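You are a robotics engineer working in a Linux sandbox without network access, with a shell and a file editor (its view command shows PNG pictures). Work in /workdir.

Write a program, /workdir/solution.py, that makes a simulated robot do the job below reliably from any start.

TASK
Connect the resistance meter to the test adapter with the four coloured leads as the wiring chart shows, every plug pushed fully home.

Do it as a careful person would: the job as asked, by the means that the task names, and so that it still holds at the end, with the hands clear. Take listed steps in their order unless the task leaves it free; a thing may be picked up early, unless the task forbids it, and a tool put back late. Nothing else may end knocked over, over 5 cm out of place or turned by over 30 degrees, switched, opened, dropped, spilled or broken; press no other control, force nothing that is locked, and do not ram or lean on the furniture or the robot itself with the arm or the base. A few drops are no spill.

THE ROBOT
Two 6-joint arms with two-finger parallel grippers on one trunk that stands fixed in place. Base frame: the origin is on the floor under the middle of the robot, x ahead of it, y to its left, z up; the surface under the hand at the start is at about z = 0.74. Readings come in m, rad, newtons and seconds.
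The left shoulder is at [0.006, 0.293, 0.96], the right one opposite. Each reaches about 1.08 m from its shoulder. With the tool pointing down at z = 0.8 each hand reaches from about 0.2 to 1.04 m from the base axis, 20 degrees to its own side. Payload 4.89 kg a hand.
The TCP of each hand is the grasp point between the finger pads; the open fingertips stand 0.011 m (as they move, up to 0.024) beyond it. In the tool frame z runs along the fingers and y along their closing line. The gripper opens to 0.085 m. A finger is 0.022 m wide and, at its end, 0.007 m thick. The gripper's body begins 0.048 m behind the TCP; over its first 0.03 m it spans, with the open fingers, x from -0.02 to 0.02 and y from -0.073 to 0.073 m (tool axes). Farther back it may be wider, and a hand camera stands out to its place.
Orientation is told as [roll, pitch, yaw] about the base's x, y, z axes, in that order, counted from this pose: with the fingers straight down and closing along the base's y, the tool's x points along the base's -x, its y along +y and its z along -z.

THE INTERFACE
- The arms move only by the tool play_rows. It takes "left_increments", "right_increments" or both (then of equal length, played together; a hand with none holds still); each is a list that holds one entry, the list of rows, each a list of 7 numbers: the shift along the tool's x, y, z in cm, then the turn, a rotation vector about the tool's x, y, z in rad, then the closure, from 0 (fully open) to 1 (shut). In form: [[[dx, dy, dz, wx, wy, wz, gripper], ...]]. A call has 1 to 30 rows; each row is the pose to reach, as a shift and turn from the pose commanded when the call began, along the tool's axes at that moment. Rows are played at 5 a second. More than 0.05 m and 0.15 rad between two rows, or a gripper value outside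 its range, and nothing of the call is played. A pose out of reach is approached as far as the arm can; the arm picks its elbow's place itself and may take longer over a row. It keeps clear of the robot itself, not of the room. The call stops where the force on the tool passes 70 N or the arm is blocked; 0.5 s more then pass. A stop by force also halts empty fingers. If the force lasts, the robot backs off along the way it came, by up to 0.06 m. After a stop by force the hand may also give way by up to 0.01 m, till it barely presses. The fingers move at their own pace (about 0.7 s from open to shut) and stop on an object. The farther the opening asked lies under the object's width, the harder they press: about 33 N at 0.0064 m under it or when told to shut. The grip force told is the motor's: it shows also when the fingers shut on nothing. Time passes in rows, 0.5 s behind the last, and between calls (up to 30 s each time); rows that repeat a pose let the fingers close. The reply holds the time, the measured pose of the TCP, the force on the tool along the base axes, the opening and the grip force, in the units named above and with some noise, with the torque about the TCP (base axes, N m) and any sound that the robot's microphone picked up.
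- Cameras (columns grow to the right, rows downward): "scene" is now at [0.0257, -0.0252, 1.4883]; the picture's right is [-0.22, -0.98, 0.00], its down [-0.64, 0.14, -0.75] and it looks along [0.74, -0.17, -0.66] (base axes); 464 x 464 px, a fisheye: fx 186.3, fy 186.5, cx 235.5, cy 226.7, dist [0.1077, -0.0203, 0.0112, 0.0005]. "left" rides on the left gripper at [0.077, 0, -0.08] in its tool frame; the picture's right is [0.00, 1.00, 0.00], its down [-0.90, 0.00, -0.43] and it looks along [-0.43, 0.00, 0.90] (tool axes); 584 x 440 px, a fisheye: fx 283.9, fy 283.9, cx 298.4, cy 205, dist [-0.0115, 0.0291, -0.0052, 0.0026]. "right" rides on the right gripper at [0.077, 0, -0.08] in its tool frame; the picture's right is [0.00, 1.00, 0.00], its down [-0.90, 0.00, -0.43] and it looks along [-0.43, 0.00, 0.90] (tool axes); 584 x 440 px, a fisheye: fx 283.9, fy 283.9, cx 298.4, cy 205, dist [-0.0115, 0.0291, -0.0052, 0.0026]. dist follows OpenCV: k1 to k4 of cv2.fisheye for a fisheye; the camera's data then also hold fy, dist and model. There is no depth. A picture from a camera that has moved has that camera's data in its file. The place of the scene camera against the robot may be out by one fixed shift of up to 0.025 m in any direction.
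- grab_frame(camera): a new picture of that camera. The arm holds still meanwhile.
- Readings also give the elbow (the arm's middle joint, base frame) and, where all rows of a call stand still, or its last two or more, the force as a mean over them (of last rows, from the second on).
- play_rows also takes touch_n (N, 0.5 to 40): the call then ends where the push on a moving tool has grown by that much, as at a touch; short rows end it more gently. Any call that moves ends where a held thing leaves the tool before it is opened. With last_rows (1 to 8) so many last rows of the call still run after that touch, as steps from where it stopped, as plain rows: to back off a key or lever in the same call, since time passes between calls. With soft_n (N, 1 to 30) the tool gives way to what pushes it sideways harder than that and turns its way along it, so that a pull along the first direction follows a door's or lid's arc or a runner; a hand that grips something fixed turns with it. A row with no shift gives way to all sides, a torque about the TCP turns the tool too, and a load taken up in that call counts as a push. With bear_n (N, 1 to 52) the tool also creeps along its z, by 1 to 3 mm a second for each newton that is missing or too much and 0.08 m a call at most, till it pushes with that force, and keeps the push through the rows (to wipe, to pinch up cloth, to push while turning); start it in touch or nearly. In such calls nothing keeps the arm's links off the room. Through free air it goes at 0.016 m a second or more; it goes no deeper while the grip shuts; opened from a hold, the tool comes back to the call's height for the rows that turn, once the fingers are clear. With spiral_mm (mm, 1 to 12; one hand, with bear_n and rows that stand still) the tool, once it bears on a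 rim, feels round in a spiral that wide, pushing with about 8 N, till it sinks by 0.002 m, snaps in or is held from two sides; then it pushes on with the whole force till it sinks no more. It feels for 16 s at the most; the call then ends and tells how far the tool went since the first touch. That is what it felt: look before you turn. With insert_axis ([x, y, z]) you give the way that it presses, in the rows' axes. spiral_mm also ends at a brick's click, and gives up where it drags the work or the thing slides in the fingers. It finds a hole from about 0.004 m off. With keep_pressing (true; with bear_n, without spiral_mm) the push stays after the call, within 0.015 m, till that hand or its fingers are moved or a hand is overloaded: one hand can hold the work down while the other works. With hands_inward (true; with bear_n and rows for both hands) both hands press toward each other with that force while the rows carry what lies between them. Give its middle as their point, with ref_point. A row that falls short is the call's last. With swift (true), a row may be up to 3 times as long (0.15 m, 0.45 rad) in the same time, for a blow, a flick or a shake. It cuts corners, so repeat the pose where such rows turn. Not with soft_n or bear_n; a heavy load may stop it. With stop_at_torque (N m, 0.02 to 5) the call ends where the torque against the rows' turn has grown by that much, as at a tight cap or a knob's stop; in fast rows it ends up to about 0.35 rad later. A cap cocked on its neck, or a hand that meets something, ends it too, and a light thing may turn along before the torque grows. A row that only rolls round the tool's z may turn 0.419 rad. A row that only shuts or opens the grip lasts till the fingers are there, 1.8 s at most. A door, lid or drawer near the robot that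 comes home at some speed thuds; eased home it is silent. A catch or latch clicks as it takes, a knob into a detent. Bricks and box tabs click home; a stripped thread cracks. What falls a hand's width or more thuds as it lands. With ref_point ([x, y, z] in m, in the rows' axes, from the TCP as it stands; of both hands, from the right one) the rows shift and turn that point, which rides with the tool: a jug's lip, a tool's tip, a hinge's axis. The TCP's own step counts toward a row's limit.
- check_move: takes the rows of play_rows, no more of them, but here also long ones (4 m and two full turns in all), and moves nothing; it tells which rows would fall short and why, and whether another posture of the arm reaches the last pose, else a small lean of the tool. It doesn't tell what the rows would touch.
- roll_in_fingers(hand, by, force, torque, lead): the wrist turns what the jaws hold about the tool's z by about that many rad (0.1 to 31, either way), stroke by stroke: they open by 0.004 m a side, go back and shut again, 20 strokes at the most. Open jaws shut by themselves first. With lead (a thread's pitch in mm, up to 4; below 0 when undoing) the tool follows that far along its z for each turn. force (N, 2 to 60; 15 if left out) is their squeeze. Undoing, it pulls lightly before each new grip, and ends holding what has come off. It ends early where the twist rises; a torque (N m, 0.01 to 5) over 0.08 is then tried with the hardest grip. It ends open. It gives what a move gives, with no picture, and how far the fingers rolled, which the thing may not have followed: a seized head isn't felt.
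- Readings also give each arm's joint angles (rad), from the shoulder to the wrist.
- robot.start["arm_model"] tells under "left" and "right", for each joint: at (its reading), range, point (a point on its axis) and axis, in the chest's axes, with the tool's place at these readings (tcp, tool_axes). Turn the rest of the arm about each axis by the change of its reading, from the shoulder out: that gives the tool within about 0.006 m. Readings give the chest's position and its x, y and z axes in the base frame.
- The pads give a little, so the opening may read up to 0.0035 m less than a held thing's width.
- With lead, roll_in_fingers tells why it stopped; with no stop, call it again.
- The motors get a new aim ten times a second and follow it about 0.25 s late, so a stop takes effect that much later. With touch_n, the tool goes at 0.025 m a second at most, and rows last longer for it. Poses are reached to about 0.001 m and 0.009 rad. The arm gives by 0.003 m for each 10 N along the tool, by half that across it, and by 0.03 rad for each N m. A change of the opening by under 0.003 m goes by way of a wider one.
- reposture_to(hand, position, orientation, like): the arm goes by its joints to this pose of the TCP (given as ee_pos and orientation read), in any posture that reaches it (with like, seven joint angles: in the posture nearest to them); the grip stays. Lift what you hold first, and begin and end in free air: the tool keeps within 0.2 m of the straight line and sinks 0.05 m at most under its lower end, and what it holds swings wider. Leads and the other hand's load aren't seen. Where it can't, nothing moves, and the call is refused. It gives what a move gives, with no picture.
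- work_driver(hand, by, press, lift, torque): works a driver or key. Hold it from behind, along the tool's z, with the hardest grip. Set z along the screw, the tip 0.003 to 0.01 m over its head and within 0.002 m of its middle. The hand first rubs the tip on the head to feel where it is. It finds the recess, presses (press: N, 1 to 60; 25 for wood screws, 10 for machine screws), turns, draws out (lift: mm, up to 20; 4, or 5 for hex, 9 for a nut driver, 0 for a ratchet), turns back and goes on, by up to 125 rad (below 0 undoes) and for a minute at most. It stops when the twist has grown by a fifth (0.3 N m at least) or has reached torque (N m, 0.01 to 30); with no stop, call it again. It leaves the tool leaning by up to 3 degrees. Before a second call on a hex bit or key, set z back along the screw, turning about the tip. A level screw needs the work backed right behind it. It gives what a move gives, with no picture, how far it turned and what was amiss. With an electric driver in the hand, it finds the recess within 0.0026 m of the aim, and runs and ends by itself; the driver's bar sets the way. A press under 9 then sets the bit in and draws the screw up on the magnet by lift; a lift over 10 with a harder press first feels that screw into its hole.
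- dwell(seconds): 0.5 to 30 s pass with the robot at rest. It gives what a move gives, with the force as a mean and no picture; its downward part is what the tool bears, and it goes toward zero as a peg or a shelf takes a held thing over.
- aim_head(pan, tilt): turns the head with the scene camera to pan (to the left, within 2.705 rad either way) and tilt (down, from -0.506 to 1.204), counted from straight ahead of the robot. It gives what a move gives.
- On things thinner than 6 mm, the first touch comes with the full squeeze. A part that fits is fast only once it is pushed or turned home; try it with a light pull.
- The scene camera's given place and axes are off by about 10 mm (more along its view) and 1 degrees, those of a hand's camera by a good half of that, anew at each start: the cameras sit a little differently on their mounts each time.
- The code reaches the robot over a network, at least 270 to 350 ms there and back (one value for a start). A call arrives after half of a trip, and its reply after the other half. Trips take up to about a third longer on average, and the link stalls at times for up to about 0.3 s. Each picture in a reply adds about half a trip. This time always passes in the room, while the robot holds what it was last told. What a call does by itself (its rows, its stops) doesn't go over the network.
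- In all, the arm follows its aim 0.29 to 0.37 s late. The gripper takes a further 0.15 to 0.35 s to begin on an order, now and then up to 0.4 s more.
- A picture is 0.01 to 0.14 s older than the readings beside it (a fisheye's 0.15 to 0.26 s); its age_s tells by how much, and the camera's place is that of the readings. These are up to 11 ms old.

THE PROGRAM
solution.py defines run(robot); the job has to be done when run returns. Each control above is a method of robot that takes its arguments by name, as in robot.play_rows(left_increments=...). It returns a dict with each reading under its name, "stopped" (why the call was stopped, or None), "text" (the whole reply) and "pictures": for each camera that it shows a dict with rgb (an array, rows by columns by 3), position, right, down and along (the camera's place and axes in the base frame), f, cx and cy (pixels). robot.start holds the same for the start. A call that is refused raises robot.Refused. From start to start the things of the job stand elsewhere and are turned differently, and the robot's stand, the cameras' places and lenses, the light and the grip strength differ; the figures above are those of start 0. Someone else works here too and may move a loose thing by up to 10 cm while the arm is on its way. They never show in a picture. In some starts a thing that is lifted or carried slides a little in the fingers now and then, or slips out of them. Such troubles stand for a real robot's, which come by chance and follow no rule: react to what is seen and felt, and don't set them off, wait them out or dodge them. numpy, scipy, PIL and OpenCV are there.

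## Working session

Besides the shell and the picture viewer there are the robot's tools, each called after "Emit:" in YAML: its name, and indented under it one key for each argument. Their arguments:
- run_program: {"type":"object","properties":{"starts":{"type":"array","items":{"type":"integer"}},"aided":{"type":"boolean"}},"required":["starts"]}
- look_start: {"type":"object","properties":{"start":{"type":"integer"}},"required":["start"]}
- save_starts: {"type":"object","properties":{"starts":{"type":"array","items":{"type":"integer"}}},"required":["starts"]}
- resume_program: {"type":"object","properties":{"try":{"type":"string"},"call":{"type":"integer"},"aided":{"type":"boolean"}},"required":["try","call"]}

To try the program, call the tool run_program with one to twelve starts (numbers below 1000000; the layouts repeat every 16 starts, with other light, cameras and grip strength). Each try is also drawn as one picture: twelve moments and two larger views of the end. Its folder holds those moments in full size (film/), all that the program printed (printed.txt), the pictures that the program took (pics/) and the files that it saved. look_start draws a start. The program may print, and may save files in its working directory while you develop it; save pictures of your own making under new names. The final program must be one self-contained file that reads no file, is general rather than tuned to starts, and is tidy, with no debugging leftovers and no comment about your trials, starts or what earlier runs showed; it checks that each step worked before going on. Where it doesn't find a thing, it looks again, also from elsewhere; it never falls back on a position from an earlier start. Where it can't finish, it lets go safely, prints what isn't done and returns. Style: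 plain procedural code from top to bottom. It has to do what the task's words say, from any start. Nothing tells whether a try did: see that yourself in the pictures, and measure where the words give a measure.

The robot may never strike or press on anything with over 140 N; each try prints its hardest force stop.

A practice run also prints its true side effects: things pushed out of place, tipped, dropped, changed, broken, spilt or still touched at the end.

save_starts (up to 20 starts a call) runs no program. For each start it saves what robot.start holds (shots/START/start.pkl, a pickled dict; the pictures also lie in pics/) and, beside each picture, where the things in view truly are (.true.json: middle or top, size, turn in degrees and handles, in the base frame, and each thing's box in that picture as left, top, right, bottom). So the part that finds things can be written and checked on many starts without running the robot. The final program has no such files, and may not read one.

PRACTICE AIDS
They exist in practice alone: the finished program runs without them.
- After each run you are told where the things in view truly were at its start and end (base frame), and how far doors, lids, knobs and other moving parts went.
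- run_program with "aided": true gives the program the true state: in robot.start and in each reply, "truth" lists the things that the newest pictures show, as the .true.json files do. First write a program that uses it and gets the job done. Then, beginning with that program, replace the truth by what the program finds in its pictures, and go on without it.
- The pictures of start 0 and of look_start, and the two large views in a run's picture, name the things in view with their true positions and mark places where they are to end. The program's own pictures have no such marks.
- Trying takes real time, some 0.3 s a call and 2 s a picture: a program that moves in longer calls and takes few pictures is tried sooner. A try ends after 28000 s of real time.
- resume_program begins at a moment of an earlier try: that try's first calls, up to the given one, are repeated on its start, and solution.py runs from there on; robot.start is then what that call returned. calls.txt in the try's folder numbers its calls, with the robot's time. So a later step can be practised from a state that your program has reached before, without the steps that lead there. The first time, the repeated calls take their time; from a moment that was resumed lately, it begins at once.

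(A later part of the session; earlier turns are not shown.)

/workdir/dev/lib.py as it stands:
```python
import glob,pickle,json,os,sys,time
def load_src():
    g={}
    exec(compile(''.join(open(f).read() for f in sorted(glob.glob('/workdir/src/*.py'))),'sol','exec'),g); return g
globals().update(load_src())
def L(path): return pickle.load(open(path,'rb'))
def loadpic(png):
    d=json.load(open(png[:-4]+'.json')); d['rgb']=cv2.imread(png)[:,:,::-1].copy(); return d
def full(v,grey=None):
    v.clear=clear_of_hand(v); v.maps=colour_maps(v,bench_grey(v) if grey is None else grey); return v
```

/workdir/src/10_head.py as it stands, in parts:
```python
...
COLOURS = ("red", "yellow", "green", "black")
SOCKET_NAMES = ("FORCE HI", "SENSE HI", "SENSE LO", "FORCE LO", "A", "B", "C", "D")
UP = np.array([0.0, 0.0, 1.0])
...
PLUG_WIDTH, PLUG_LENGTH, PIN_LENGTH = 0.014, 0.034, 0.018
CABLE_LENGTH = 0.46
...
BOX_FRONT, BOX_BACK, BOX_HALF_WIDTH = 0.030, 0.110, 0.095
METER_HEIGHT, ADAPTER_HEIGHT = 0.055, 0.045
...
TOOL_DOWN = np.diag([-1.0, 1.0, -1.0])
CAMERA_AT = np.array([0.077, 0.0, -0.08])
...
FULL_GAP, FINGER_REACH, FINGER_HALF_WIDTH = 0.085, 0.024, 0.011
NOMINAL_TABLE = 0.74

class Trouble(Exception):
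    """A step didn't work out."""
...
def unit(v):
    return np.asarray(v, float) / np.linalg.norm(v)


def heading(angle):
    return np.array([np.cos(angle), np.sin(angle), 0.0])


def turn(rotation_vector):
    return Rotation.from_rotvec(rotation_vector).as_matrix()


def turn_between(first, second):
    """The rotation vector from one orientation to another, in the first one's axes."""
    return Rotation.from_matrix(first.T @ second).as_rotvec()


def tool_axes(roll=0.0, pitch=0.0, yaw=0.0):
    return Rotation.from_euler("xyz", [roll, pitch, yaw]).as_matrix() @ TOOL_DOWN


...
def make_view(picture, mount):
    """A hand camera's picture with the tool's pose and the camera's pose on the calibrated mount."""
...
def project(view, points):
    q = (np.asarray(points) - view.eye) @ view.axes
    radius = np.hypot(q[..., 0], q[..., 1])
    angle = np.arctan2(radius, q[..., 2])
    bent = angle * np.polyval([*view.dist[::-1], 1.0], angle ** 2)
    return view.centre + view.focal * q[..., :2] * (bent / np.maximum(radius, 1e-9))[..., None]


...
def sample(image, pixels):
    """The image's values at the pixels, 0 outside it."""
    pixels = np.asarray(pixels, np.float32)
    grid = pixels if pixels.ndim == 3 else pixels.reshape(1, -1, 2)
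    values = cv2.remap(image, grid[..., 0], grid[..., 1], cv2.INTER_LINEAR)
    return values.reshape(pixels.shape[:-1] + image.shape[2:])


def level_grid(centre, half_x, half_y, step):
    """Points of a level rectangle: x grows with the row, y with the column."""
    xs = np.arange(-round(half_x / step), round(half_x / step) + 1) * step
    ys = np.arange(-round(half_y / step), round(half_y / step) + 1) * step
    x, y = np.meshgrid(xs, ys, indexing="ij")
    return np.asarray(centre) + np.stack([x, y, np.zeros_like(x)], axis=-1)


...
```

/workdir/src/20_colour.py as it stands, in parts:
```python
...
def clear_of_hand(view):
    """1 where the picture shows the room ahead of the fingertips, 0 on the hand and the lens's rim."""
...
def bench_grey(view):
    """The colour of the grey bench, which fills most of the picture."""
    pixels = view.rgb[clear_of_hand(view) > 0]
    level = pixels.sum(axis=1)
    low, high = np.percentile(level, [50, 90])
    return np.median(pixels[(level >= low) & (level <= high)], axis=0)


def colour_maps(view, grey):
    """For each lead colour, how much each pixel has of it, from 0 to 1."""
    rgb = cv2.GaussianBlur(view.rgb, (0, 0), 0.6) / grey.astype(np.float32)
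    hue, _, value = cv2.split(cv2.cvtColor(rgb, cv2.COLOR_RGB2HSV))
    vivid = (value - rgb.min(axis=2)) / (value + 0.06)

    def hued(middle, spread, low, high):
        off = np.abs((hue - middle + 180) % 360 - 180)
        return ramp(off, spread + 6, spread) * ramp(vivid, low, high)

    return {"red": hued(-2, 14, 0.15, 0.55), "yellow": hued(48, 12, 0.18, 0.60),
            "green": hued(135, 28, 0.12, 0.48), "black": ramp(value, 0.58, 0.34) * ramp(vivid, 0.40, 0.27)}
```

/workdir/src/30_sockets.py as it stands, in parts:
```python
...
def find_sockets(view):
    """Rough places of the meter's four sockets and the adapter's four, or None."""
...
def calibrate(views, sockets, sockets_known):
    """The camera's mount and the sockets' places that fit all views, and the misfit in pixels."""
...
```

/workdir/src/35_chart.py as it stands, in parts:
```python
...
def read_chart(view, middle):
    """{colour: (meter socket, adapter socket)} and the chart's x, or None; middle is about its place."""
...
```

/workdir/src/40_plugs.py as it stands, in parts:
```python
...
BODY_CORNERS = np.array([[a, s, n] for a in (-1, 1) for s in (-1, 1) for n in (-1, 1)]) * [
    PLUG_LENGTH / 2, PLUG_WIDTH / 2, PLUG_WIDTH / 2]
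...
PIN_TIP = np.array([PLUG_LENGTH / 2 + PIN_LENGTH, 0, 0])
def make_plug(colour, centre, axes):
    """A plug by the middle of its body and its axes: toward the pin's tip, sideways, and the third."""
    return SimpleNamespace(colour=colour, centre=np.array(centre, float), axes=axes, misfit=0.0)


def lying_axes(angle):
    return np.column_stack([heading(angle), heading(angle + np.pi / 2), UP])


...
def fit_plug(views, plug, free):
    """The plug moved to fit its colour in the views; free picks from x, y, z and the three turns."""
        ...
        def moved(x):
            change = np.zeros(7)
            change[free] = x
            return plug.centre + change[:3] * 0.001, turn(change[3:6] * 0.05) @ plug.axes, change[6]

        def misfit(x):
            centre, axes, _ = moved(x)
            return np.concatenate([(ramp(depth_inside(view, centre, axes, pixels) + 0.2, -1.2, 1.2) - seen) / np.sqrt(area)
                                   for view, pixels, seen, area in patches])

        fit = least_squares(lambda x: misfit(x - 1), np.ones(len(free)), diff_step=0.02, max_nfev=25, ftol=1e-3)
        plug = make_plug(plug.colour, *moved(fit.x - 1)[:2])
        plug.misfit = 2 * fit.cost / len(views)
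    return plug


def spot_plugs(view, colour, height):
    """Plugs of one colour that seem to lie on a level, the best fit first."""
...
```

View /workdir/tmp/a.png

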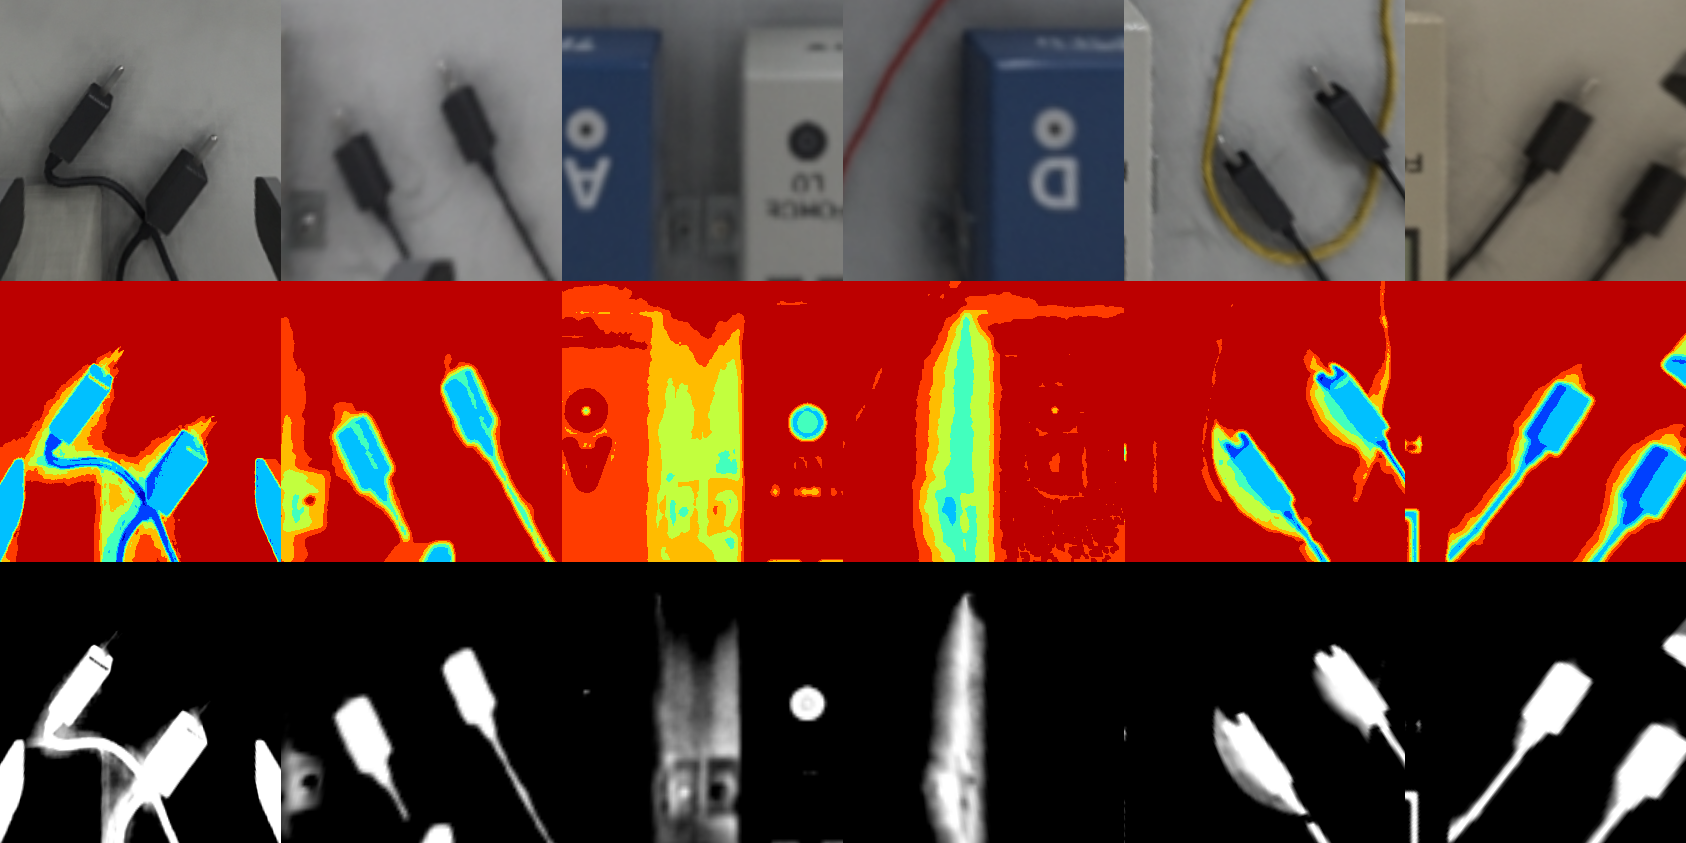

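```bash
cd /workdir; sed -i 's/ramp(value, 0.58, 0.34)/ramp(value, 0.48, 0.31)/' src/20_colour.py
python3 - <<'E'
import re
p='/workdir/src/40_plugs.py'; s=open(p).read()
s=s.replace("change = np.zeros(7)","change = np.zeros(6)").replace("turn(change[3:6] * 0.05) @ plug.axes, change[6]","turn(change[3:] * 0.05) @ plug.axes").replace("centre, axes, _ = moved(x)","centre, axes = moved(x)").replace("*moved(fit.x - 1)[:2])","*moved(fit.x - 1))")
open(p,'w').write(s)
E
cat > src/50_motion.py <<'E'
# ---------------------------------------------------------------- reach and clearance

def in_reach(job, hand, pose, least_bend=0.22):
    """Whether the arm gets to the pose in its usual posture, clear of its joints' ends."""
    arm = job.arms[hand]
    position, axes = pose
    pan_axis, shoulder_axis = arm.axis[0], arm.axis[1]
    wrist = position - axes[:, 2] * np.linalg.norm(arm.tcp - arm.wrist) - arm.point[0]
    offset = (arm.wrist - arm.point[0]) @ shoulder_axis
    radius = np.hypot(wrist[0], wrist[1])
    if radius < 0.3:
        return False
    pan = np.arctan2(wrist[1], wrist[0]) - np.arcsin(offset / radius)
    across = heading(pan + np.pi / 2)
    link = np.cross(axes[:, 2], across)
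    if np.linalg.norm(link) < 0.4:
        return False
    forearm_end = wrist - offset * across - unit(link) * arm.wrist_link
    span = np.linalg.norm(forearm_end)
    bend = (span ** 2 - arm.upper ** 2 - arm.fore ** 2) / (2 * arm.upper * arm.fore)
    return bend < np.cos(least_bend) and abs(yaw_of(axes) - pan) < 2.7


def describe_arm(start, hand):
    """The arm's dimensions, in the base frame, from the robot's own model of it."""
    model = start["arm_model"][hand]
    point = np.array(model["point"]) + start["chest position"]
    axis = np.array(model["axis"])
    tcp = np.array(model["tcp"]) + start["chest position"]

    def between(first, second):
        return np.linalg.norm(np.cross(point[second] - point[first], axis[1]))

    wrist = point[5] + axis[5] * ((point[6] - point[5]) @ axis[5])
    return SimpleNamespace(point=point, axis=axis, tcp=tcp, wrist=wrist, upper=between(1, 3), fore=between(3, 4),
                           wrist_link=np.linalg.norm(wrist - point[5]))


def yaw_of(axes):
    return np.arctan2(-axes[0, 1], axes[1, 1])


def finger_reach(gap):
    """How far the fingertips stand beyond the TCP: they swing forward as they close."""
    return 0.011 + np.sqrt(0.0575 ** 2 - (0.037 - (FULL_GAP - gap) / 2) ** 2) - 0.044


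def hand_points(gap):
    """Points on the outside of the fingers, the gripper's body and its camera, in tool axes."""
    tip, inner = finger_reach(gap), gap / 2
    sections = np.array([[tip, inner, inner + 0.007, 0.011], [tip - 0.034, inner, inner + 0.015, 0.013],
                         [tip - 0.051, inner, inner + 0.031, 0.02], [-0.07, 0, 0.071, 0.02],
                         [-0.085, 0, 0.06, 0.038], [-0.14, 0, 0.042, 0.042], [-0.24, 0, 0.06, 0.06]])
    points = []
    for first, second in zip(sections, sections[1:]):
        for z, near, far, half in np.linspace(first, second, 6):
            points += [[x, side * y, z] for x in np.linspace(-half, half, 5)
                       for y in np.linspace(near, far, 4) for side in (-1, 1)]
    points += [CAMERA_AT + [x, y, z] for x in (-0.025, 0, 0.025) for y in (-0.025, 0, 0.025) for z in (-0.04, -0.015, 0.012)]
    return np.array(points)


def placed(points, pose):
    return pose[0] + points @ pose[1].T


def block_distance(points, block):
    centre, axes, half = block
    beyond = np.abs((points - centre) @ axes) - half
    return np.linalg.norm(np.maximum(beyond, 0), axis=-1) + np.minimum(beyond.max(axis=-1), 0)


def clearance(points, blocks):
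    return min((block_distance(points, block).min() for block in blocks), default=np.inf)


def box_block(four, height):
    """The box under a row of four sockets."""
    side = unit(four[0] - four[3]) * np.sign(four[0, 1] - four[3, 1])
    back = np.cross(side, UP)
    centre = four.mean(axis=0) + back * (BOX_BACK - BOX_FRONT) / 2 - UP * height / 2
    return centre, np.column_stack([back, side, UP]), np.array([(BOX_BACK + BOX_FRONT) / 2, BOX_HALF_WIDTH, height / 2])


def plug_block(plug):
    return plug.centre + plug.axes[:, 0] * 0.004, plug.axes, np.array([0.031, PLUG_WIDTH / 2, PLUG_WIDTH / 2])


def fixed_blocks(job):
    """The boxes, the part on the adapter, the chart and the plugs that stand in their sockets."""
    if job.sockets is None:
        return []
    centre, axes, half = job.boxes[1]
    blocks = job.boxes + [(centre + axes @ [0.045, 0, half[2]], axes, np.array([0.022, 0.028, 0.036])),
                          (np.array([job.chart_x + 0.05, centre[1], job.table]), np.eye(3), np.array([0.13, 0.6, 0.45]))]
    return blocks + [(job.sockets[socket], np.eye(3), np.array([0.008, 0.008, 0.06])) for socket in job.seated]


def support_under(job, point):
    """The height of the bench or box under a point."""
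    for centre, axes, half in job.boxes:
        if (np.abs((point - centre) @ axes) < half)[:2].all():
            return centre[2] + half[2]
    return job.table


# ---------------------------------------------------------------- moving

def measured(job, hand):
    return np.array(job.reading[hand + "_ee_pos"], float), tool_axes(*job.reading[hand + "_orientation"])


def gap_of(job, hand):
    return job.reading[hand + "_finger_gap"]


def shifted(pose, shift):
    return pose[0] + shift, pose[1]


def poses_between(first, last, step):
    """Evenly spaced poses up to the last one; the wrist never turns through its back position."""
    yaws = yaw_of(first[1]), yaw_of(last[1])
    leans = [turn(-yaw * UP) @ pose[1] for yaw, pose in zip(yaws, (first, last))]
    lean = turn_between(*leans)
    angle = np.linalg.norm((yaws[1] - yaws[0]) * UP + leans[0] @ lean) + 0.15 * np.linalg.norm(lean)
    count = int(np.ceil(max(np.linalg.norm(last[0] - first[0]) / step, angle / 0.135, 1)))
    return [(first[0] + (last[0] - first[0]) * share,
             turn((yaws[0] + (yaws[1] - yaws[0]) * share) * UP) @ leans[0] @ turn(lean * share))
            for share in np.arange(1, count + 1) / count]


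def play(job, hand, poses, **options):
    """One call through these poses. Returns why it stopped, or None."""
    position, axes = job.aim[hand]
    closure = float(1 - job.gap[hand] / FULL_GAP)
    rows = [[*map(float, (pose[0] - position) @ axes * 100), *map(float, turn_between(axes, pose[1])), closure]
            for pose in poses]
    job.reading = job.robot.play_rows(**{hand + "_increments": [rows]}, **options)
    now = measured(job, hand)
    astray = np.linalg.norm(now[0] - poses[-1][0]) > 0.008 or np.linalg.norm(turn_between(now[1], poses[-1][1])) > 0.04
    job.aim[hand] = now if job.reading["stopped"] or astray or "bear_n" in options else poses[-1]
    return job.reading["stopped"] or ("it fell short" if astray and "bear_n" not in options else None)


def move(job, hand, waypoints, step=0.045, rest=0):
    """Through the waypoints in free air, then still for so many rows."""
    poses = [job.aim[hand]]
    for waypoint in waypoints:
        poses += poses_between(poses[-1], waypoint, step)
    poses = poses[1:] + poses[-1:] * rest
    while poses:
        start = job.aim[hand][1]
        count = next((k for k, pose in enumerate(poses[:30]) if np.linalg.norm(turn_between(start, pose[1])) > 2.4), 30)
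        stopped = play(job, hand, poses[:count])
        if stopped:
            raise Trouble(f"the {hand} hand stopped on its way: {stopped}")
        poses = poses[count:]


def set_gap(job, hand, gap):
    job.gap[hand] = gap
    play(job, hand, [job.aim[hand]] * 2)


def overhead(job, hand, pose):
    """An upright pose above the given one and above all that stands on the bench."""
    position = np.array([pose[0][0], pose[0][1], max(pose[0][2], job.table + 0.21)])
    axes = tool_axes(yaw=yaw_of(pose[1]))
    for _ in range(20):
        if in_reach(job, hand, (position, axes)):
            break
        position = position - 0.015 * unit((position - job.arms[hand].point[0]) * [1, 1, 0])
    return position, axes


def route(job, hand, goal):
    """Waypoints to the goal: straight if that is clear, else over the top."""
    start = job.aim[hand]
    blocks, points = fixed_blocks(job), hand_points(job.gap[hand])[::3]
    rise, descent = overhead(job, hand, start), overhead(job, hand, goal)
    room = min(0.025, *(0.8 * clearance(placed(points, pose), blocks) for pose in (start, goal)))
    for waypoints in ([goal], [descent, goal], [rise, goal]):
        poses = [pose for leg in zip([start] + waypoints, waypoints) for pose in poses_between(*leg, 0.02)]
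        if all(in_reach(job, hand, pose, 0.1) and clearance(placed(points, pose), blocks) > room for pose in poses):
            return waypoints
    return [rise, descent, goal]


def park(job, hand):
    """Takes the hand up and out of the other one's way."""
    base = job.arms[hand].point[0]
    goal = np.array([base[0] + 0.5, base[1] * (0.9 if hand == "left" else 1.4), job.table + 0.28]), TOOL_DOWN
    if np.linalg.norm(job.aim[hand][0] - goal[0]) > 0.02:
        move(job, hand, route(job, hand, goal))


def travel(job, hand, goal, rest=0):
    park(job, "left" if hand == "right" else "right")
    move(job, hand, route(job, hand, goal), rest=rest)


# ---------------------------------------------------------------- looking

def take_view(job, hand, of_bench=True):
    view = make_view(job.robot.grab_frame(camera=hand)["pictures"][hand], job.mount[hand])
    view.clear = clear_of_hand(view)
    if of_bench:
        job.grey[hand] = bench_grey(view)
    view.maps = colour_maps(view, job.grey[hand])
    return view


def viewing_pose(target, axes, distance):
    """The tool's pose that has the target well ahead of the fingers in the picture."""
    line = np.array([-np.sin(0.2), 0, np.cos(0.2)])
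    return target - axes @ (distance * line + CAMERA_AT), axes


def look(job, hand, target, distance, leans, keep_in_sight=()):
    """A view of the target from the first of the (roll, pitch, yaw) that is in reach and unhindered."""
    blocks = fixed_blocks(job)
    for lean in leans:
        pose = viewing_pose(target, tool_axes(*lean), distance)
        eye = placed(CAMERA_AT, pose)
        if (in_reach(job, hand, pose) and clearance(placed(hand_points(job.gap[hand]), pose), blocks) > 0.02
                and all(clearance(np.linspace(point, eye, 40), blocks) > 0 for point in keep_in_sight)):
            travel(job, hand, pose, rest=1)
            return take_view(job, hand)
    return None


def look_down(job, hand, target, distance=0.33):
    toward = target - job.arms[hand].point[0]
    yaw = np.arctan2(toward[1], toward[0])
    return look(job, hand, target, distance, [(0, 0.1, 0), (0, -0.05, 0), (0, -0.05, yaw), (0, -0.25, yaw), (0, -0.5, yaw)])


E
cat > src/60_survey.py <<'E'
# ---------------------------------------------------------------- getting to know the bench

def set_sockets(job, sockets):
    job.sockets = sockets
    job.table = (sockets[:4, 2].mean() - METER_HEIGHT + sockets[4:, 2].mean() - ADAPTER_HEIGHT) / 2
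    job.boxes = [box_block(sockets[:4], METER_HEIGHT), box_block(sockets[4:], ADAPTER_HEIGHT)]
    job.chart_x = sockets[:, 0].max() + 0.27


def locate_sockets(job):
    """Finds the sockets and calibrates the right camera on them, from several sides."""
    for x, y in ((0.8, -0.25), (0.8, -0.4), (0.8, -0.1), (0.7, -0.25), (0.9, -0.25), (0.75, -0.55), (0.75, 0.05)):
        view = look_down(job, "right", np.array([x, y, job.table]), 0.36)
        sockets = None if view is None else find_sockets(view)
        if sockets is None:
            continue
        set_sockets(job, sockets)
        meter, adapter, both = sockets[:4].mean(axis=0), sockets[4:].mean(axis=0), sockets.mean(axis=0)
        views = [view]
        for target, distance, roll, pitch, yaw in ((adapter, 0.21, 0, 0, -0.8), (adapter, 0.2, 0, -0.6, 0),
                                                   (meter, 0.2, 0, -0.6, 0.5), (meter, 0.21, 0, 0, 0.9),
                                                   (both, 0.25, 0.35, -0.1, 0)):
            views.append(look(job, "right", target, distance, [(roll, pitch - more, yaw) for more in (0, 0.15, 0.3)]))
        mount, sockets, misfit = calibrate([view for view in views if view is not None], sockets, False)
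        if misfit < 0.8:
            job.mount["right"] = mount
            set_sockets(job, sockets)
            return
    raise Trouble("the sockets were not found")


def calibrate_left(job):
    """Calibrates the left camera on the meter's sockets."""
    views = []
    for distance in (0.23, 0.27):
        for pitch, yaw in ((-0.25, 0.3), (-0.7, -0.4), (-0.2, -1.0)):
            views.append(look(job, "left", job.sockets[:3].mean(axis=0), distance,
                              [(0, pitch - more, yaw) for more in (0, 0.15, 0.3)]))
        mount, _, misfit = calibrate([view for view in views if view is not None], job.sockets, True)
        if misfit < 1.2:
            job.mount["left"] = mount
            return
    raise Trouble("the left camera doesn't see the meter's sockets")


def read_wiring(job):
    """{colour: (meter socket, adapter socket)} from the chart behind the boxes."""
    for aside, back in ((0, 0.45), (0.12, 0.45), (-0.12, 0.45), (0, 0.55), (0.25, 0.5), (-0.25, 0.5)):
        middle = job.sockets.mean(axis=0) + [0.3, aside, 0.18]
        view = look(job, "right", middle, back, [(0, -1.25, 0), (0, -1.1, 0)])
        chart = None if view is None else read_chart(view, middle)
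        if chart is not None:
            job.chart_x = chart[1]
            return chart[0]
    raise Trouble("the wiring chart could not be read")


# ---------------------------------------------------------------- finding loose plugs

def nearer_hand(job, point):
    return "right" if np.linalg.norm((point - job.arms["right"].point[0])[:2]) < 0.86 else "left"


def in_sight(job, view, point):
    return (sample(view.clear, project(view, point)[None])[0] > 0.5
            and clearance(np.linspace(point, view.eye, 60), job.boxes) > 0)


def loose_plugs_in(job, view, colour):
    """What looks like a loose plug of this colour on the bench or on a box."""
    plugs = []
    for level in (job.table, job.sockets[0, 2], job.sockets[4, 2]):
        for plug in spot_plugs(view, colour, level):
            line = unit(plug.centre - view.eye)
            standing = [job.sockets[socket] + UP * PLUG_LENGTH / 2 for socket in job.seated if job.seated[socket] == colour]
            if (abs(support_under(job, plug.centre) - level) < 0.003 and in_sight(job, view, plug.centre)
                    and job.sockets[0, 0] - 0.23 < plug.centre[0] < job.chart_x - 0.08
                    and all(np.linalg.norm(np.cross(point - view.eye, line)) > 0.014 for point in standing)):
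                plugs.append(plug)
    return sorted(plugs, key=lambda plug: plug.misfit)


def note_plugs(job, view):
    """Brings the list of loose plugs up to date with what the view shows."""
    job.loose = [plug for plug in job.loose
                 if not all(in_sight(job, view, point) for point in placed(BODY_CORNERS[1::2] * 1.3, (plug.centre, plug.axes)))]
    for colour in COLOURS:
        left_over = 2 - list(job.seated.values()).count(colour)
        if left_over:
            fresh = [plug for plug in loose_plugs_in(job, view, colour) if plug.misfit < 0.25][:left_over]
            old = [plug for plug in job.loose if plug.colour == colour
                   and all(np.linalg.norm(plug.centre - new.centre) > 0.015 for new in fresh)]
            job.loose = [plug for plug in job.loose if plug.colour != colour] + (fresh + old)[:left_over]


def search_points(job):
    """Places to look at that together cover the bench."""
    middle = job.sockets.mean(axis=0)
    return [np.array([middle[0] + x, middle[1] + y, job.table])
            for x in (-0.04, 0.1, -0.14) for y in (-0.35, 0, 0.25, 0.45, -0.5)]


def survey(job):
    """Looks over the bench till all eight plugs are seen, or everywhere once."""
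    for point in search_points(job):
        if len(job.loose) + len(job.seated) < 8:
            view = look_down(job, nearer_hand(job, point), point, 0.36)
            if view is not None:
                note_plugs(job, view)


def measure_plug(job, hand, wide, rough):
    """The plug's full pose from the wide view and a close one from the side, or None."""
    yaw = (np.arctan2(rough.axes[1, 0], rough.axes[0, 0]) + np.pi / 2) % np.pi - np.pi / 2
    side = 1 if (wide.eye - rough.centre) @ heading(yaw + np.pi / 2) > 0 else -1
    leans = [(side * roll, pitch, yaw) for pitch in (0.1, -0.1, -0.35) for roll in (0.5, -0.55)]
    leans += [(0, -0.45, yaw), (0, -0.45, 0), (0, -0.7, 0), (0, 0, yaw), (0, -0.2, 0)]
    corners = placed(BODY_CORNERS, (rough.centre + UP * 0.002, rough.axes))
    close = look(job, hand, rough.centre, 0.2, leans, corners) or look(job, hand, rough.centre, 0.27, leans, [rough.centre])
    if close is None:
        return None
    views = [wide, close]
    backward = make_plug(rough.colour, rough.centre, turn(np.pi * UP) @ rough.axes)
    flat = min((fit_plug(views, plug, [0, 1, 5]) for plug in (rough, backward)), key=lambda plug: plug.misfit)
    free = fit_plug(views, flat, [0, 1, 2, 3, 4, 5])
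    best = flat if flat.misfit < 1.25 * free.misfit + 0.015 else free
    return best if best.misfit < 0.3 else None


def find_plug(job, colour, near):
    """The hand that looked, its wide view, and the loose plug of this colour that is nearest to a point."""
    known = sorted((plug.centre for plug in job.loose if plug.colour == colour), key=lambda p: np.linalg.norm(p - near))
    for point in known[:1] * 2 + known[1:] + search_points(job):
        hand = nearer_hand(job, point)
        wide = look_down(job, hand, point)
        if wide is None:
            continue
        note_plugs(job, wide)
        plugs = loose_plugs_in(job, wide, colour)
        plugs.sort(key=lambda plug: np.linalg.norm(plug.centre - near) + 3 * max(plug.misfit - 0.22, 0))
        for rough in plugs[:2]:
            plug = measure_plug(job, hand, wide, rough)
            if plug is not None:
                return hand, wide, plug
    raise Trouble(f"no loose {colour} plug was found")


E
cat > src/70_handling.py <<'E'
# ---------------------------------------------------------------- planning grips

def grip_axes(closing, lean):
    """Tool axes that close along a line and point down, leaning by an angle toward the camera's side."""
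    down = unit(closing * closing[2] - UP)
    along = turn(closing * lean) @ down
    return np.column_stack([np.cross(closing, along), closing, along])


def grip_pose(job, plug, axes, shift, gap):
    """The pose with the fingertips low beside the plug's body but clear of what it lies on, or None."""
    tip = plug.centre + plug.axes[:, 0] * shift - UP * 0.005
    position = tip - axes[:, 2] * finger_reach(PLUG_WIDTH)
    lowest = min(placed(hand_points(width), (position, axes))[:, 2].min() for width in (gap, PLUG_WIDTH))
    rise = max(support_under(job, plug.centre) + 0.003 - lowest, 0)
    if rise > 0.006 + FINGER_HALF_WIDTH * abs(axes[2, 0]):
        return None
    return position + UP * rise, axes


def grip_room(job, plug, pose, gap):
    """The least clearance of the hand at a grip on the plug, less the margins that it needs."""
    points = np.vstack([placed(hand_points(width), pose) for width in (gap, PLUG_WIDTH)])
    others = [plug_block(other) for other in job.loose if np.linalg.norm(other.centre - plug.centre) > 0.012]
    beside = [block for block in fixed_blocks(job) if block_distance(plug.centre - UP * 0.012, block) > 0]
    return min(clearance(points, beside) - 0.004, clearance(points, others) - 0.001)


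def lift_in_reach(job, hand, pose):
    return in_reach(job, hand, pose) and in_reach(job, hand, shifted(pose, UP * LIFT))


def lies_flat(job, plug):
    return (abs(plug.axes[2, 0]) < 0.06
            and abs(plug.centre[2] - support_under(job, plug.centre) - PLUG_WIDTH / 2) < 0.0025)


def working_grip(job, plug, spare=0.0):
    """The right hand's leaning grip from which the plug can go into a socket, or None."""
    if not lies_flat(job, plug):
        return None
    axes = grip_axes(unit(np.cross(plug.axes[:, 0], UP)), WORKING_LEAN)
    pose = grip_pose(job, plug, axes, 0.0055, OPEN_GAP)
    if pose is None or grip_room(job, plug, pose, OPEN_GAP) < spare:
        return None
    return pose if lift_in_reach(job, "right", shifted(pose, [spare, 0, 0])) else None


def fetching_grips(job, hand, plug):
    """Grips that will do for moving the plug, as (pose, opening), the best first."""
    sides = [axis * sign for axis in plug.axes.T[1:] for sign in (1, -1) if abs(axis[2]) < 0.72]
    options = []
    for side in sides:
        level = unit(side * [1, 1, 0])
        for roll in (0, 0.12, -0.12, 0.22, -0.22):
            for lean in (0, -0.25, 0.25, -0.5, 0.5):
                axes = grip_axes(unit(level + UP * roll), lean)
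                for shift in (0, 0.008, -0.008, 0.014):
                    for gap in (OPEN_GAP, 0.022):
                        cost = (abs(yaw_of(axes)) * 0.4 + abs(roll) * 5 + abs(lean) + abs(shift) * 60
                                + (OPEN_GAP - gap) * 40)
                        options.append((cost, axes, shift, gap))
    for _, axes, shift, gap in sorted(options, key=lambda option: option[0]):
        if in_reach(job, hand, (plug.centre + UP * 0.02, axes), 0.0):
            pose = grip_pose(job, plug, axes, shift, gap)
            if pose is not None and lift_in_reach(job, hand, pose) and grip_room(job, plug, pose, gap) > 0:
                yield pose, gap


def in_hand(plug, pose):
    """The plug in tool axes, as the closing fingers centre and square it."""
    centre = (plug.centre - pose[0]) @ pose[1] * [1, 0, 1]
    along = unit(plug.axes[:, 0] @ pose[1] * [1, 0, 1])
    side = np.array([0.0, -1.0 if along[0] > 0 else 1.0, 0.0])
    return make_plug(plug.colour, centre, np.column_stack([along, side, np.cross(along, side)]))


def laying_pose(held, spot):
    """The tool's pose that lays the held plug as the spot shows, as nearly as the grip allows."""
    along = held.axes[:, 0]
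    forward = 1 if along[0] > 0 else -1
    lean = np.clip(np.arctan2(along[2], abs(along[0])), -0.6, WORKING_LEAN) * forward
    axes = grip_axes(np.cross(spot.axes[:, 0], UP) * forward, lean)
    return spot.centre - axes @ held.centre, axes


def clutter(job, view, spot, own):
    """How much of other leads the view shows around a spot; what it doesn't show counts a little."""
    points = spot.centre - UP * 0.005 + (level_grid(np.zeros(3), 0.04, 0.024, 0.002) @ spot.axes.T)
    pixels = project(view, points)
    seen = sample(view.clear, pixels)
    others = sum(sample(view.maps[colour], pixels) for colour in COLOURS if colour != own)
    return (others * seen).mean() + 0.01 * (1 - seen).mean()


def free_spot(job, hand, held, source, view):
    """The pose that lays the held plug on a free spot before the boxes, fit for the working grip."""
    left, right = job.sockets[np.argsort(-job.sockets[:, 1])[[0, -1]]]
    anchors = [job.sockets[socket] for socket in job.seated if job.seated[socket] == held.colour]
    options = []
    for ahead in (0.14, 0.16):
        for y in np.arange(right[1] - 0.22, left[1] + 0.1, 0.025):
            centre = np.array([np.interp(y, [right[1], left[1]], [right[0], left[0]]) - ahead, y, job.table + PLUG_WIDTH / 2])
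            if any(np.linalg.norm(centre - anchor) > CABLE_LENGTH - 0.13 for anchor in anchors):
                continue
            trail = centre - source - [0.15, 0, 0]
            for angle in np.radians([0, 20, -20, 40, -40]):
                spot = make_plug(held.colour, centre, lying_axes(np.pi + angle))
                cost = (np.linalg.norm(centre - source) + 0.3 * (1 - unit(trail) @ spot.axes[:, 0]) + 0.03 * abs(angle)
                        + 2 * (ahead - 0.14) + 8 * clutter(job, view, spot, held.colour))
                options.append((cost, spot))
    for _, spot in sorted(options, key=lambda option: option[0]):
        pose = laying_pose(held, spot)
        others = [plug_block(other) for other in job.loose]
        if (lift_in_reach(job, hand, pose) and clearance(spot.centre[None], others) > 0.03
                and working_grip(job, spot, 0.01) is not None and grip_room(job, spot, pose, OPEN_GAP) > 0.005):
            return pose
    return None


# ---------------------------------------------------------------- picking and laying down

def forget(job, plug):
    job.loose = [other for other in job.loose
                 if other.colour != plug.colour or np.linalg.norm(other.centre - plug.centre) > 0.015]


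def holds_plug(job, hand):
    return job.gap[hand] == 0 and PLUG_WIDTH - 0.0035 < gap_of(job, hand) < PLUG_WIDTH + 0.002


def pick(job, hand, plug, pose, gap):
    """Grips the plug where it lies and returns it in tool axes."""
    job.gap[hand] = gap
    travel(job, hand, shifted(pose, UP * LIFT))
    move(job, hand, [shifted(pose, UP * 0.018)], step=0.02)
    stopped = play(job, hand, poses_between(job.aim[hand], pose, 0.005) + [pose], touch_n=5.0)
    if stopped and measured(job, hand)[0][2] > pose[0][2] + 0.003:
        raise Trouble(f"the fingers met something beside the {plug.colour} plug")
    set_gap(job, hand, 0.0)
    if not holds_plug(job, hand):
        raise Trouble(f"the grip on the {plug.colour} plug reads {gap_of(job, hand) * 1000:.1f} mm")
    forget(job, plug)
    job.held[hand] = in_hand(plug, measured(job, hand))
    return job.held[hand]


def carry(job, hand, waypoints, rest=0):
    move(job, hand, waypoints, step=0.032, rest=rest)
    if not holds_plug(job, hand):
        raise Trouble("the plug slipped out of the fingers")


def held_in_base(job, hand):
    position, axes = measured(job, hand)
    held = job.held[hand]
    return make_plug(held.colour, position + axes @ held.centre, axes @ held.axes)


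def lay_down(job, hand, pose):
    """Carries the held plug to the pose, lowers it till it touches the bench and lets go."""
    start, above = job.aim[hand], shifted(pose, UP * LIFT)
    path = np.linspace(held_in_base(job, hand).centre, above[0], 20)
    near_boxes = clearance(path, fixed_blocks(job)) < 0.04
    height = max(start[0][2], job.table + (0.17 if near_boxes and job.seated else 0.12 if near_boxes else 0.08))
    waypoints = []
    for end in (start, above):
        raised = np.append(end[0][:2], height), end[1]
        waypoints.append(raised if in_reach(job, hand, raised, 0.1) else overhead(job, hand, end))
    carry(job, hand, waypoints + [shifted(pose, UP * 0.014)])
    play(job, hand, poses_between(job.aim[hand], shifted(pose, -UP * 0.002), 0.004), touch_n=2.5)
    job.loose.append(held_in_base(job, hand))
    job.held[hand] = None
    set_gap(job, hand, OPEN_GAP)
    move(job, hand, [shifted(job.aim[hand], UP * LIFT)], step=0.025)


def fetch(job, looker, view, plug):
    """Moves a plug to where the right hand can take it with the working grip."""
    forget(job, plug)
    for hand in (looker, "left" if looker == "right" else "right"):
        for _, (pose, gap) in zip(range(6), fetching_grips(job, hand, plug)):
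            goal = free_spot(job, hand, in_hand(plug, pose), plug.centre, view)
            if goal is not None:
                job.loose.append(plug)
                pick(job, hand, plug, pose, gap)
                carry(job, hand, [shifted(job.aim[hand], UP * LIFT)])
                lay_down(job, hand, goal)
                return
    job.loose.append(plug)
    raise Trouble(f"there is no way to grip the {plug.colour} plug")


# ---------------------------------------------------------------- plugging in

def upright_pose(job, tip):
    """The right tool's pose that holds the plug upright with its pin's tip at a point."""
    held = job.held["right"]
    along = held.axes[:, 0]
    axes = tool_axes(pitch=-np.arctan2(along[0], along[2]))
    return tip - axes @ (held.centre + held.axes @ PIN_TIP), axes


def pin_tip(job):
    plug = held_in_base(job, "right")
    return plug.centre + plug.axes @ PIN_TIP


def bring_over(job, socket):
    """Carries the held plug to just above the socket so that its cable comes to lie behind the sockets."""
    target = job.sockets[socket]
    colour = job.held["right"].colour
    anchors = [job.sockets[other] for other in job.seated if job.seated[other] == colour]
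    start = pin_tip(job)
    behind = target + [0.05, 0, 0.1]
    tips = [np.array([min(start[0], target[0] - 0.06), start[1], target[2] + 0.1])]
    if anchors:
        anchor = anchors[0]
        behind = target + [0.11, 0, 0.07]
        span = np.linalg.norm((behind - anchor)[:2])
        rise = np.sqrt(max((CABLE_LENGTH - 0.09) ** 2 - span ** 2, 0.12 ** 2))
        tips.append(np.array([behind[0], behind[1], anchor[2] + rise]))
    tips += [behind, target + UP * 0.05, target + UP * 0.008]
    carry(job, "right", [shifted(job.aim["right"], UP * LIFT)] + [upright_pose(job, tip) for tip in tips], rest=1)


def push_home(job, socket):
    """Feels the pin into the socket and pushes; returns how far the body stays above the box."""
    aim = job.aim["right"]
    down = [float(value) for value in -UP @ aim[1]]
    play(job, "right", [aim] * 3, bear_n=PUSH, spiral_mm=5.0, insert_axis=down)
    return pin_tip(job)[2] + PIN_LENGTH - job.sockets[socket, 2]


def plug_in(job, plug, pose, socket):
    pick(job, "right", plug, pose, OPEN_GAP)
    take_view(job, "right", False)
    bring_over(job, socket)
    take_view(job, "right", False)
    proud = push_home(job, socket)
    take_view(job, "right", False)
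    if proud > 0.002:
        raise Trouble(f"the {plug.colour} plug stays {proud * 1000:.1f} mm out of {SOCKET_NAMES[socket]}")
    job.held["right"] = None
    job.seated[socket] = plug.colour
    set_gap(job, "right", 0.026)
    aim = job.aim["right"]
    move(job, "right", [shifted(aim, -0.06 * aim[1][:, 2])], step=0.02, rest=1)
    take_view(job, "right", False)


E
cat > src/80_job.py <<'E'
# ---------------------------------------------------------------- the job

def recover(job, view):
    """After a step that went wrong: lays down what a hand still holds and lifts the hands."""
    for hand in ("right", "left"):
        if job.held[hand] is not None and holds_plug(job, hand):
            carry(job, hand, [shifted(job.aim[hand], UP * LIFT)])
            goal = free_spot(job, hand, job.held[hand], held_in_base(job, hand).centre, view)
            if goal is not None:
                lay_down(job, hand, goal)
        if job.held[hand] is not None:
            lost = held_in_base(job, hand)
            lost.centre[2] = job.table
            job.loose.append(lost)
            job.held[hand] = None
        if job.gap[hand] == 0:
            set_gap(job, hand, OPEN_GAP)
        if job.aim[hand][0][2] < job.table + 0.1:
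            move(job, hand, [shifted(job.aim[hand], UP * LIFT)], step=0.025)


def connect(job, colour, socket):
    """Gets one loose plug of this colour into the socket."""
    near, view = job.sockets[socket], None
    for _ in range(8):
        try:
            hand, view, plug = find_plug(job, colour, near)
            pose = working_grip(job, plug)
            if pose is None:
                fetch(job, hand, view, plug)
                near = job.loose[-1].centre
                continue
            plug_in(job, plug, pose, socket)
            print(f"{colour} plug is in {SOCKET_NAMES[socket]}")
            return
        except Trouble as trouble:
            print(trouble)
            recover(job, view)
    raise Trouble(f"the {colour} plug didn't get into {SOCKET_NAMES[socket]}")


def run(robot):
    hands = ("left", "right")
    job = SimpleNamespace(robot=robot, reading=robot.start, table=NOMINAL_TABLE, sockets=None, boxes=[], chart_x=None,
                          arms={hand: describe_arm(robot.start, hand) for hand in hands},
                          mount={hand: np.zeros(6) for hand in hands}, grey={}, gap=dict.fromkeys(hands, OPEN_GAP),
                          held=dict.fromkeys(hands), loose=[], seated={})
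    job.aim = {hand: measured(job, hand) for hand in hands}
    try:
        locate_sockets(job)
        wiring = read_wiring(job)
        calibrate_left(job)
        survey(job)
        for colour in ("red", "green", "black", "yellow"):
            middle = np.mean([plug.centre for plug in job.loose if plug.colour == colour], axis=0)
            for socket in sorted(wiring[colour], key=lambda index: np.linalg.norm(job.sockets[index] - middle)):
                connect(job, colour, socket)
    except Trouble as trouble:
        print("not done:", trouble)
    for hand in hands:
        park(job, hand)
E
sed -i 's/^NOMINAL_TABLE = 0.74/&\n\n# How plugs are handled: the opening before a grip, the lean of the working grip, the first lift, the push in N.\nOPEN_GAP, WORKING_LEAN, LIFT, PUSH = 0.03, np.radians(45), 0.05, 22.0/' src/10_head.py
cat > dev/appendix.py <<'E'

# ================= development logging =================
import pickle as _pk, time as _tm, traceback as _tb
_log=open('log.txt','w'); _st={'n':0,'truth':None,'job':None,'views':[]}
np.set_printoptions(precision=1,suppress=True,linewidth=220)
def _p(*a):
    t=_st['job'].reading['t'] if _st['job'] is not None else 0
    print(f'[{t:6.1f} v{_st["n"]}]',*a,file=_log,flush=True)
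def _f(x):
    if isinstance(x,SimpleNamespace) and hasattr(x,'colour'): return f'<{x.colour} {x.centre*1000} a{np.round(x.axes[:,0]*100)} m{x.misfit:.2f}>'
    if isinstance(x,SimpleNamespace): return '.'
    if isinstance(x,np.ndarray): return str(x*1000) if x.size<=6 else (f'rpy{np.degrees(Rotation.from_matrix(x@TOOL_DOWN).as_euler("xyz"))}' if x.shape==(3,3) else 'arr')
    if isinstance(x,(tuple,list)): return '('+', '.join(_f(y) for y in x[:6])+')'
    if isinstance(x,float): return f'{x:.4f}'
    return str(x)
def _wrap(name,args=True):
    if name not in globals(): return
    f=globals()[name]
    def g(*a,**k):
        t0=_tm.process_time()
        try: r=f(*a,**k)
        except Trouble as e: _p(name,'TROUBLE',e); raise
        _p(name,_f(a[1:]) if args else '','->',_f(r),f'cpu {_tm.process_time()-t0:.1f}' if _tm.process_time()-t0>3 else ''); return r
    globals()[name]=g
for _n in ('calibrate','read_chart','find_plug','free_spot'): _wrap(_n,False)
for _n in ('measure_plug','pick','lay_down','push_home','bring_over','fetch','plug_in','recover','check_grip','standing_gap','drag_clear','lead_order','sweep','socket_cover','withdraw'): _wrap(_n)
_play=play
def play(job,hand,poses,**o):
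    _st['job']=job
    r=_play(job,hand,poses,**o); R=job.reading; now=measured(job,hand)
    _p('   play',hand[0],len(poses),o if 'insert_axis' not in o else 'spiral',_f(poses[-1]),'err',(now[0]-poses[-1][0])*1000,turn_between(poses[-1][1],now[1])*1000,'F',R[hand+'_contact_force'],'gap',R[hand+'_finger_gap'],R['stopped'] or '',[l for l in R['text'].split('\n') if l.startswith(('heard','the right tool','the left tool'))] or '')
    return r
_take=take_view
class _Spy:
    def __init__(s,r): s.r=r
    def __getattr__(s,k): return getattr(s.r,k)
    def grab_frame(s,**k):
        r=s.r.grab_frame(**k); _st['truth']=r.get('truth'); _st['pic']=r['pictures'][k['camera']]; return r
def take_view(job,hand,*a,**k):
    import sys
    v=_take(job,hand,*a,**k); _st['n']+=1; _st['job']=job
    fr=sys._getframe(1); who=[]
    while fr and len(who)<4:
        if fr.f_code.co_name not in ('g','look','look_down'): who.append(fr.f_code.co_name)
        fr=fr.f_back
    pic=dict(_st['pic']); ok,pic['png']=cv2.imencode('.png',pic.pop('rgb')[:,:,::-1])
    _st['views'].append(dict(n=_st['n'],hand=hand,who=who,pic=pic,truth=_st['truth'],mount=job.mount[hand],grey=job.grey[hand],t=job.reading['t'],
        held=None if job.held[hand] is None else dict(vars(job.held[hand])),sockets=job.sockets,seated=dict(job.seated),table=job.table,chart_x=job.chart_x,gap=gap_of(job,hand)))
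    msg=''
    if job.held[hand] is not None and _st['truth']:
        h=job.held[hand]; c=v.tcp+v.tool@(h.centre+h.axes[:,0]*0.0045); a_=v.tool@h.axes[:,0]
        T=[t for t in _st['truth'] if t['name']==h.colour+' plug']
        if T:
            t=min(T,key=lambda t:np.linalg.norm(t['centre']-c))
            msg=f"HELD true-belief(a,s,n) {(t['centre']-c)@v.tool@h.axes*1000} tilt {t['tilt']} believed {np.degrees(np.arccos(-a_[2])):.0f}"
    _p('   view',hand[0],who[0],'drift',(v.tcp-measured(job,hand)[0])*1000,msg)
    return v
_run=run
def run(robot):
    try: _run(_Spy(robot))
    except Exception: _tb.print_exc(); _p(_tb.format_exc()); print('CRASH')
    job=_st['job']
    try:
        if job.sockets is not None:
            look_down(job,'right',job.sockets.mean(axis=0)+[0.04,0,0],0.33)
            _p('END',job.seated); park(job,'right')
    except Exception as e: _p('end fail',e)
    _pk.dump(_st['views'],open('views.pkl','wb'))
E
cat > build.sh <<'E'
#!/bin/bash
cd /workdir; cat src/*.py > solution.py; [ "$1" = final ] || cat dev/appendix.py $2 >> solution.py; python3 -m py_compile solution.py && wc -l solution.py
E
chmod +x build.sh; ./build.sh
cat > tmp/t7.py <<'E'
exec(open('dev/lib.py').read())
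st=L('shots/0/start.pkl'); job=SimpleNamespace(arms={h:describe_arm(st,h) for h in ('left','right')})
for h in job.arms: a=job.arms[h]; print(a.upper,a.fore,a.wrist_link,a.wrist,np.linalg.norm(a.tcp-a.wrist),(a.wrist-a.point[0])@a.axis[1])
for h,y in (('right',-0.42),('right',-0.1),('left',0.2),('left',-0.15)):
  for pitch in (0.785,0,-0.3,-0.785):
    xs=[x for x in np.arange(0.5,1.3,0.005) if in_reach(job,h,(np.array([x,y,0.77]),tool_axes(pitch=pitch)))]
    print(h,y,pitch,round(max(xs),3) if xs else None)
print(grip_axes(unit(np.cross([-1,0,0],UP)),0.785).round(2), tool_axes(pitch=0.785).round(2))
E
python3 tmp/t7.py
```

```text
1160 solution.py
0.42498164403107447 0.391984715814842 0.10003536106131643 [0.55698577 0.06158471 1.3404    ] 0.24200000090133872 -0.13402424999999998
0.4249689043350235 0.39207390214938254 0.09999743535733113 [ 0.61022516 -0.37650919  1.28200999] 0.2420108718251091 0.13395093000000002
right -0.42 0.785 0.78
right -0.42 0 0.98
right -0.42 -0.3 1.045
right -0.42 -0.785 1.115
right -0.1 0.785 0.72
right -0.1 0 0.92
right -0.1 -0.3 0.99
right -0.1 -0.785 1.06
left 0.2 0.785 0.75
left 0.2 0 0.95
left 0.2 -0.3 1.02
left 0.2 -0.785 1.09
left -0.15 0.785 0.58
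left -0.15 0 0.78
left -0.15 -0.3 0.85
left -0.15 -0.785 0.915
[[-0.71  0.   -0.71]
 [ 0.    1.    0.  ]
 [ 0.71 -0.   -0.71]] [[-0.71  0.   -0.71]
 [ 0.    1.    0.  ]
 [ 0.71  0.   -0.71]]
```

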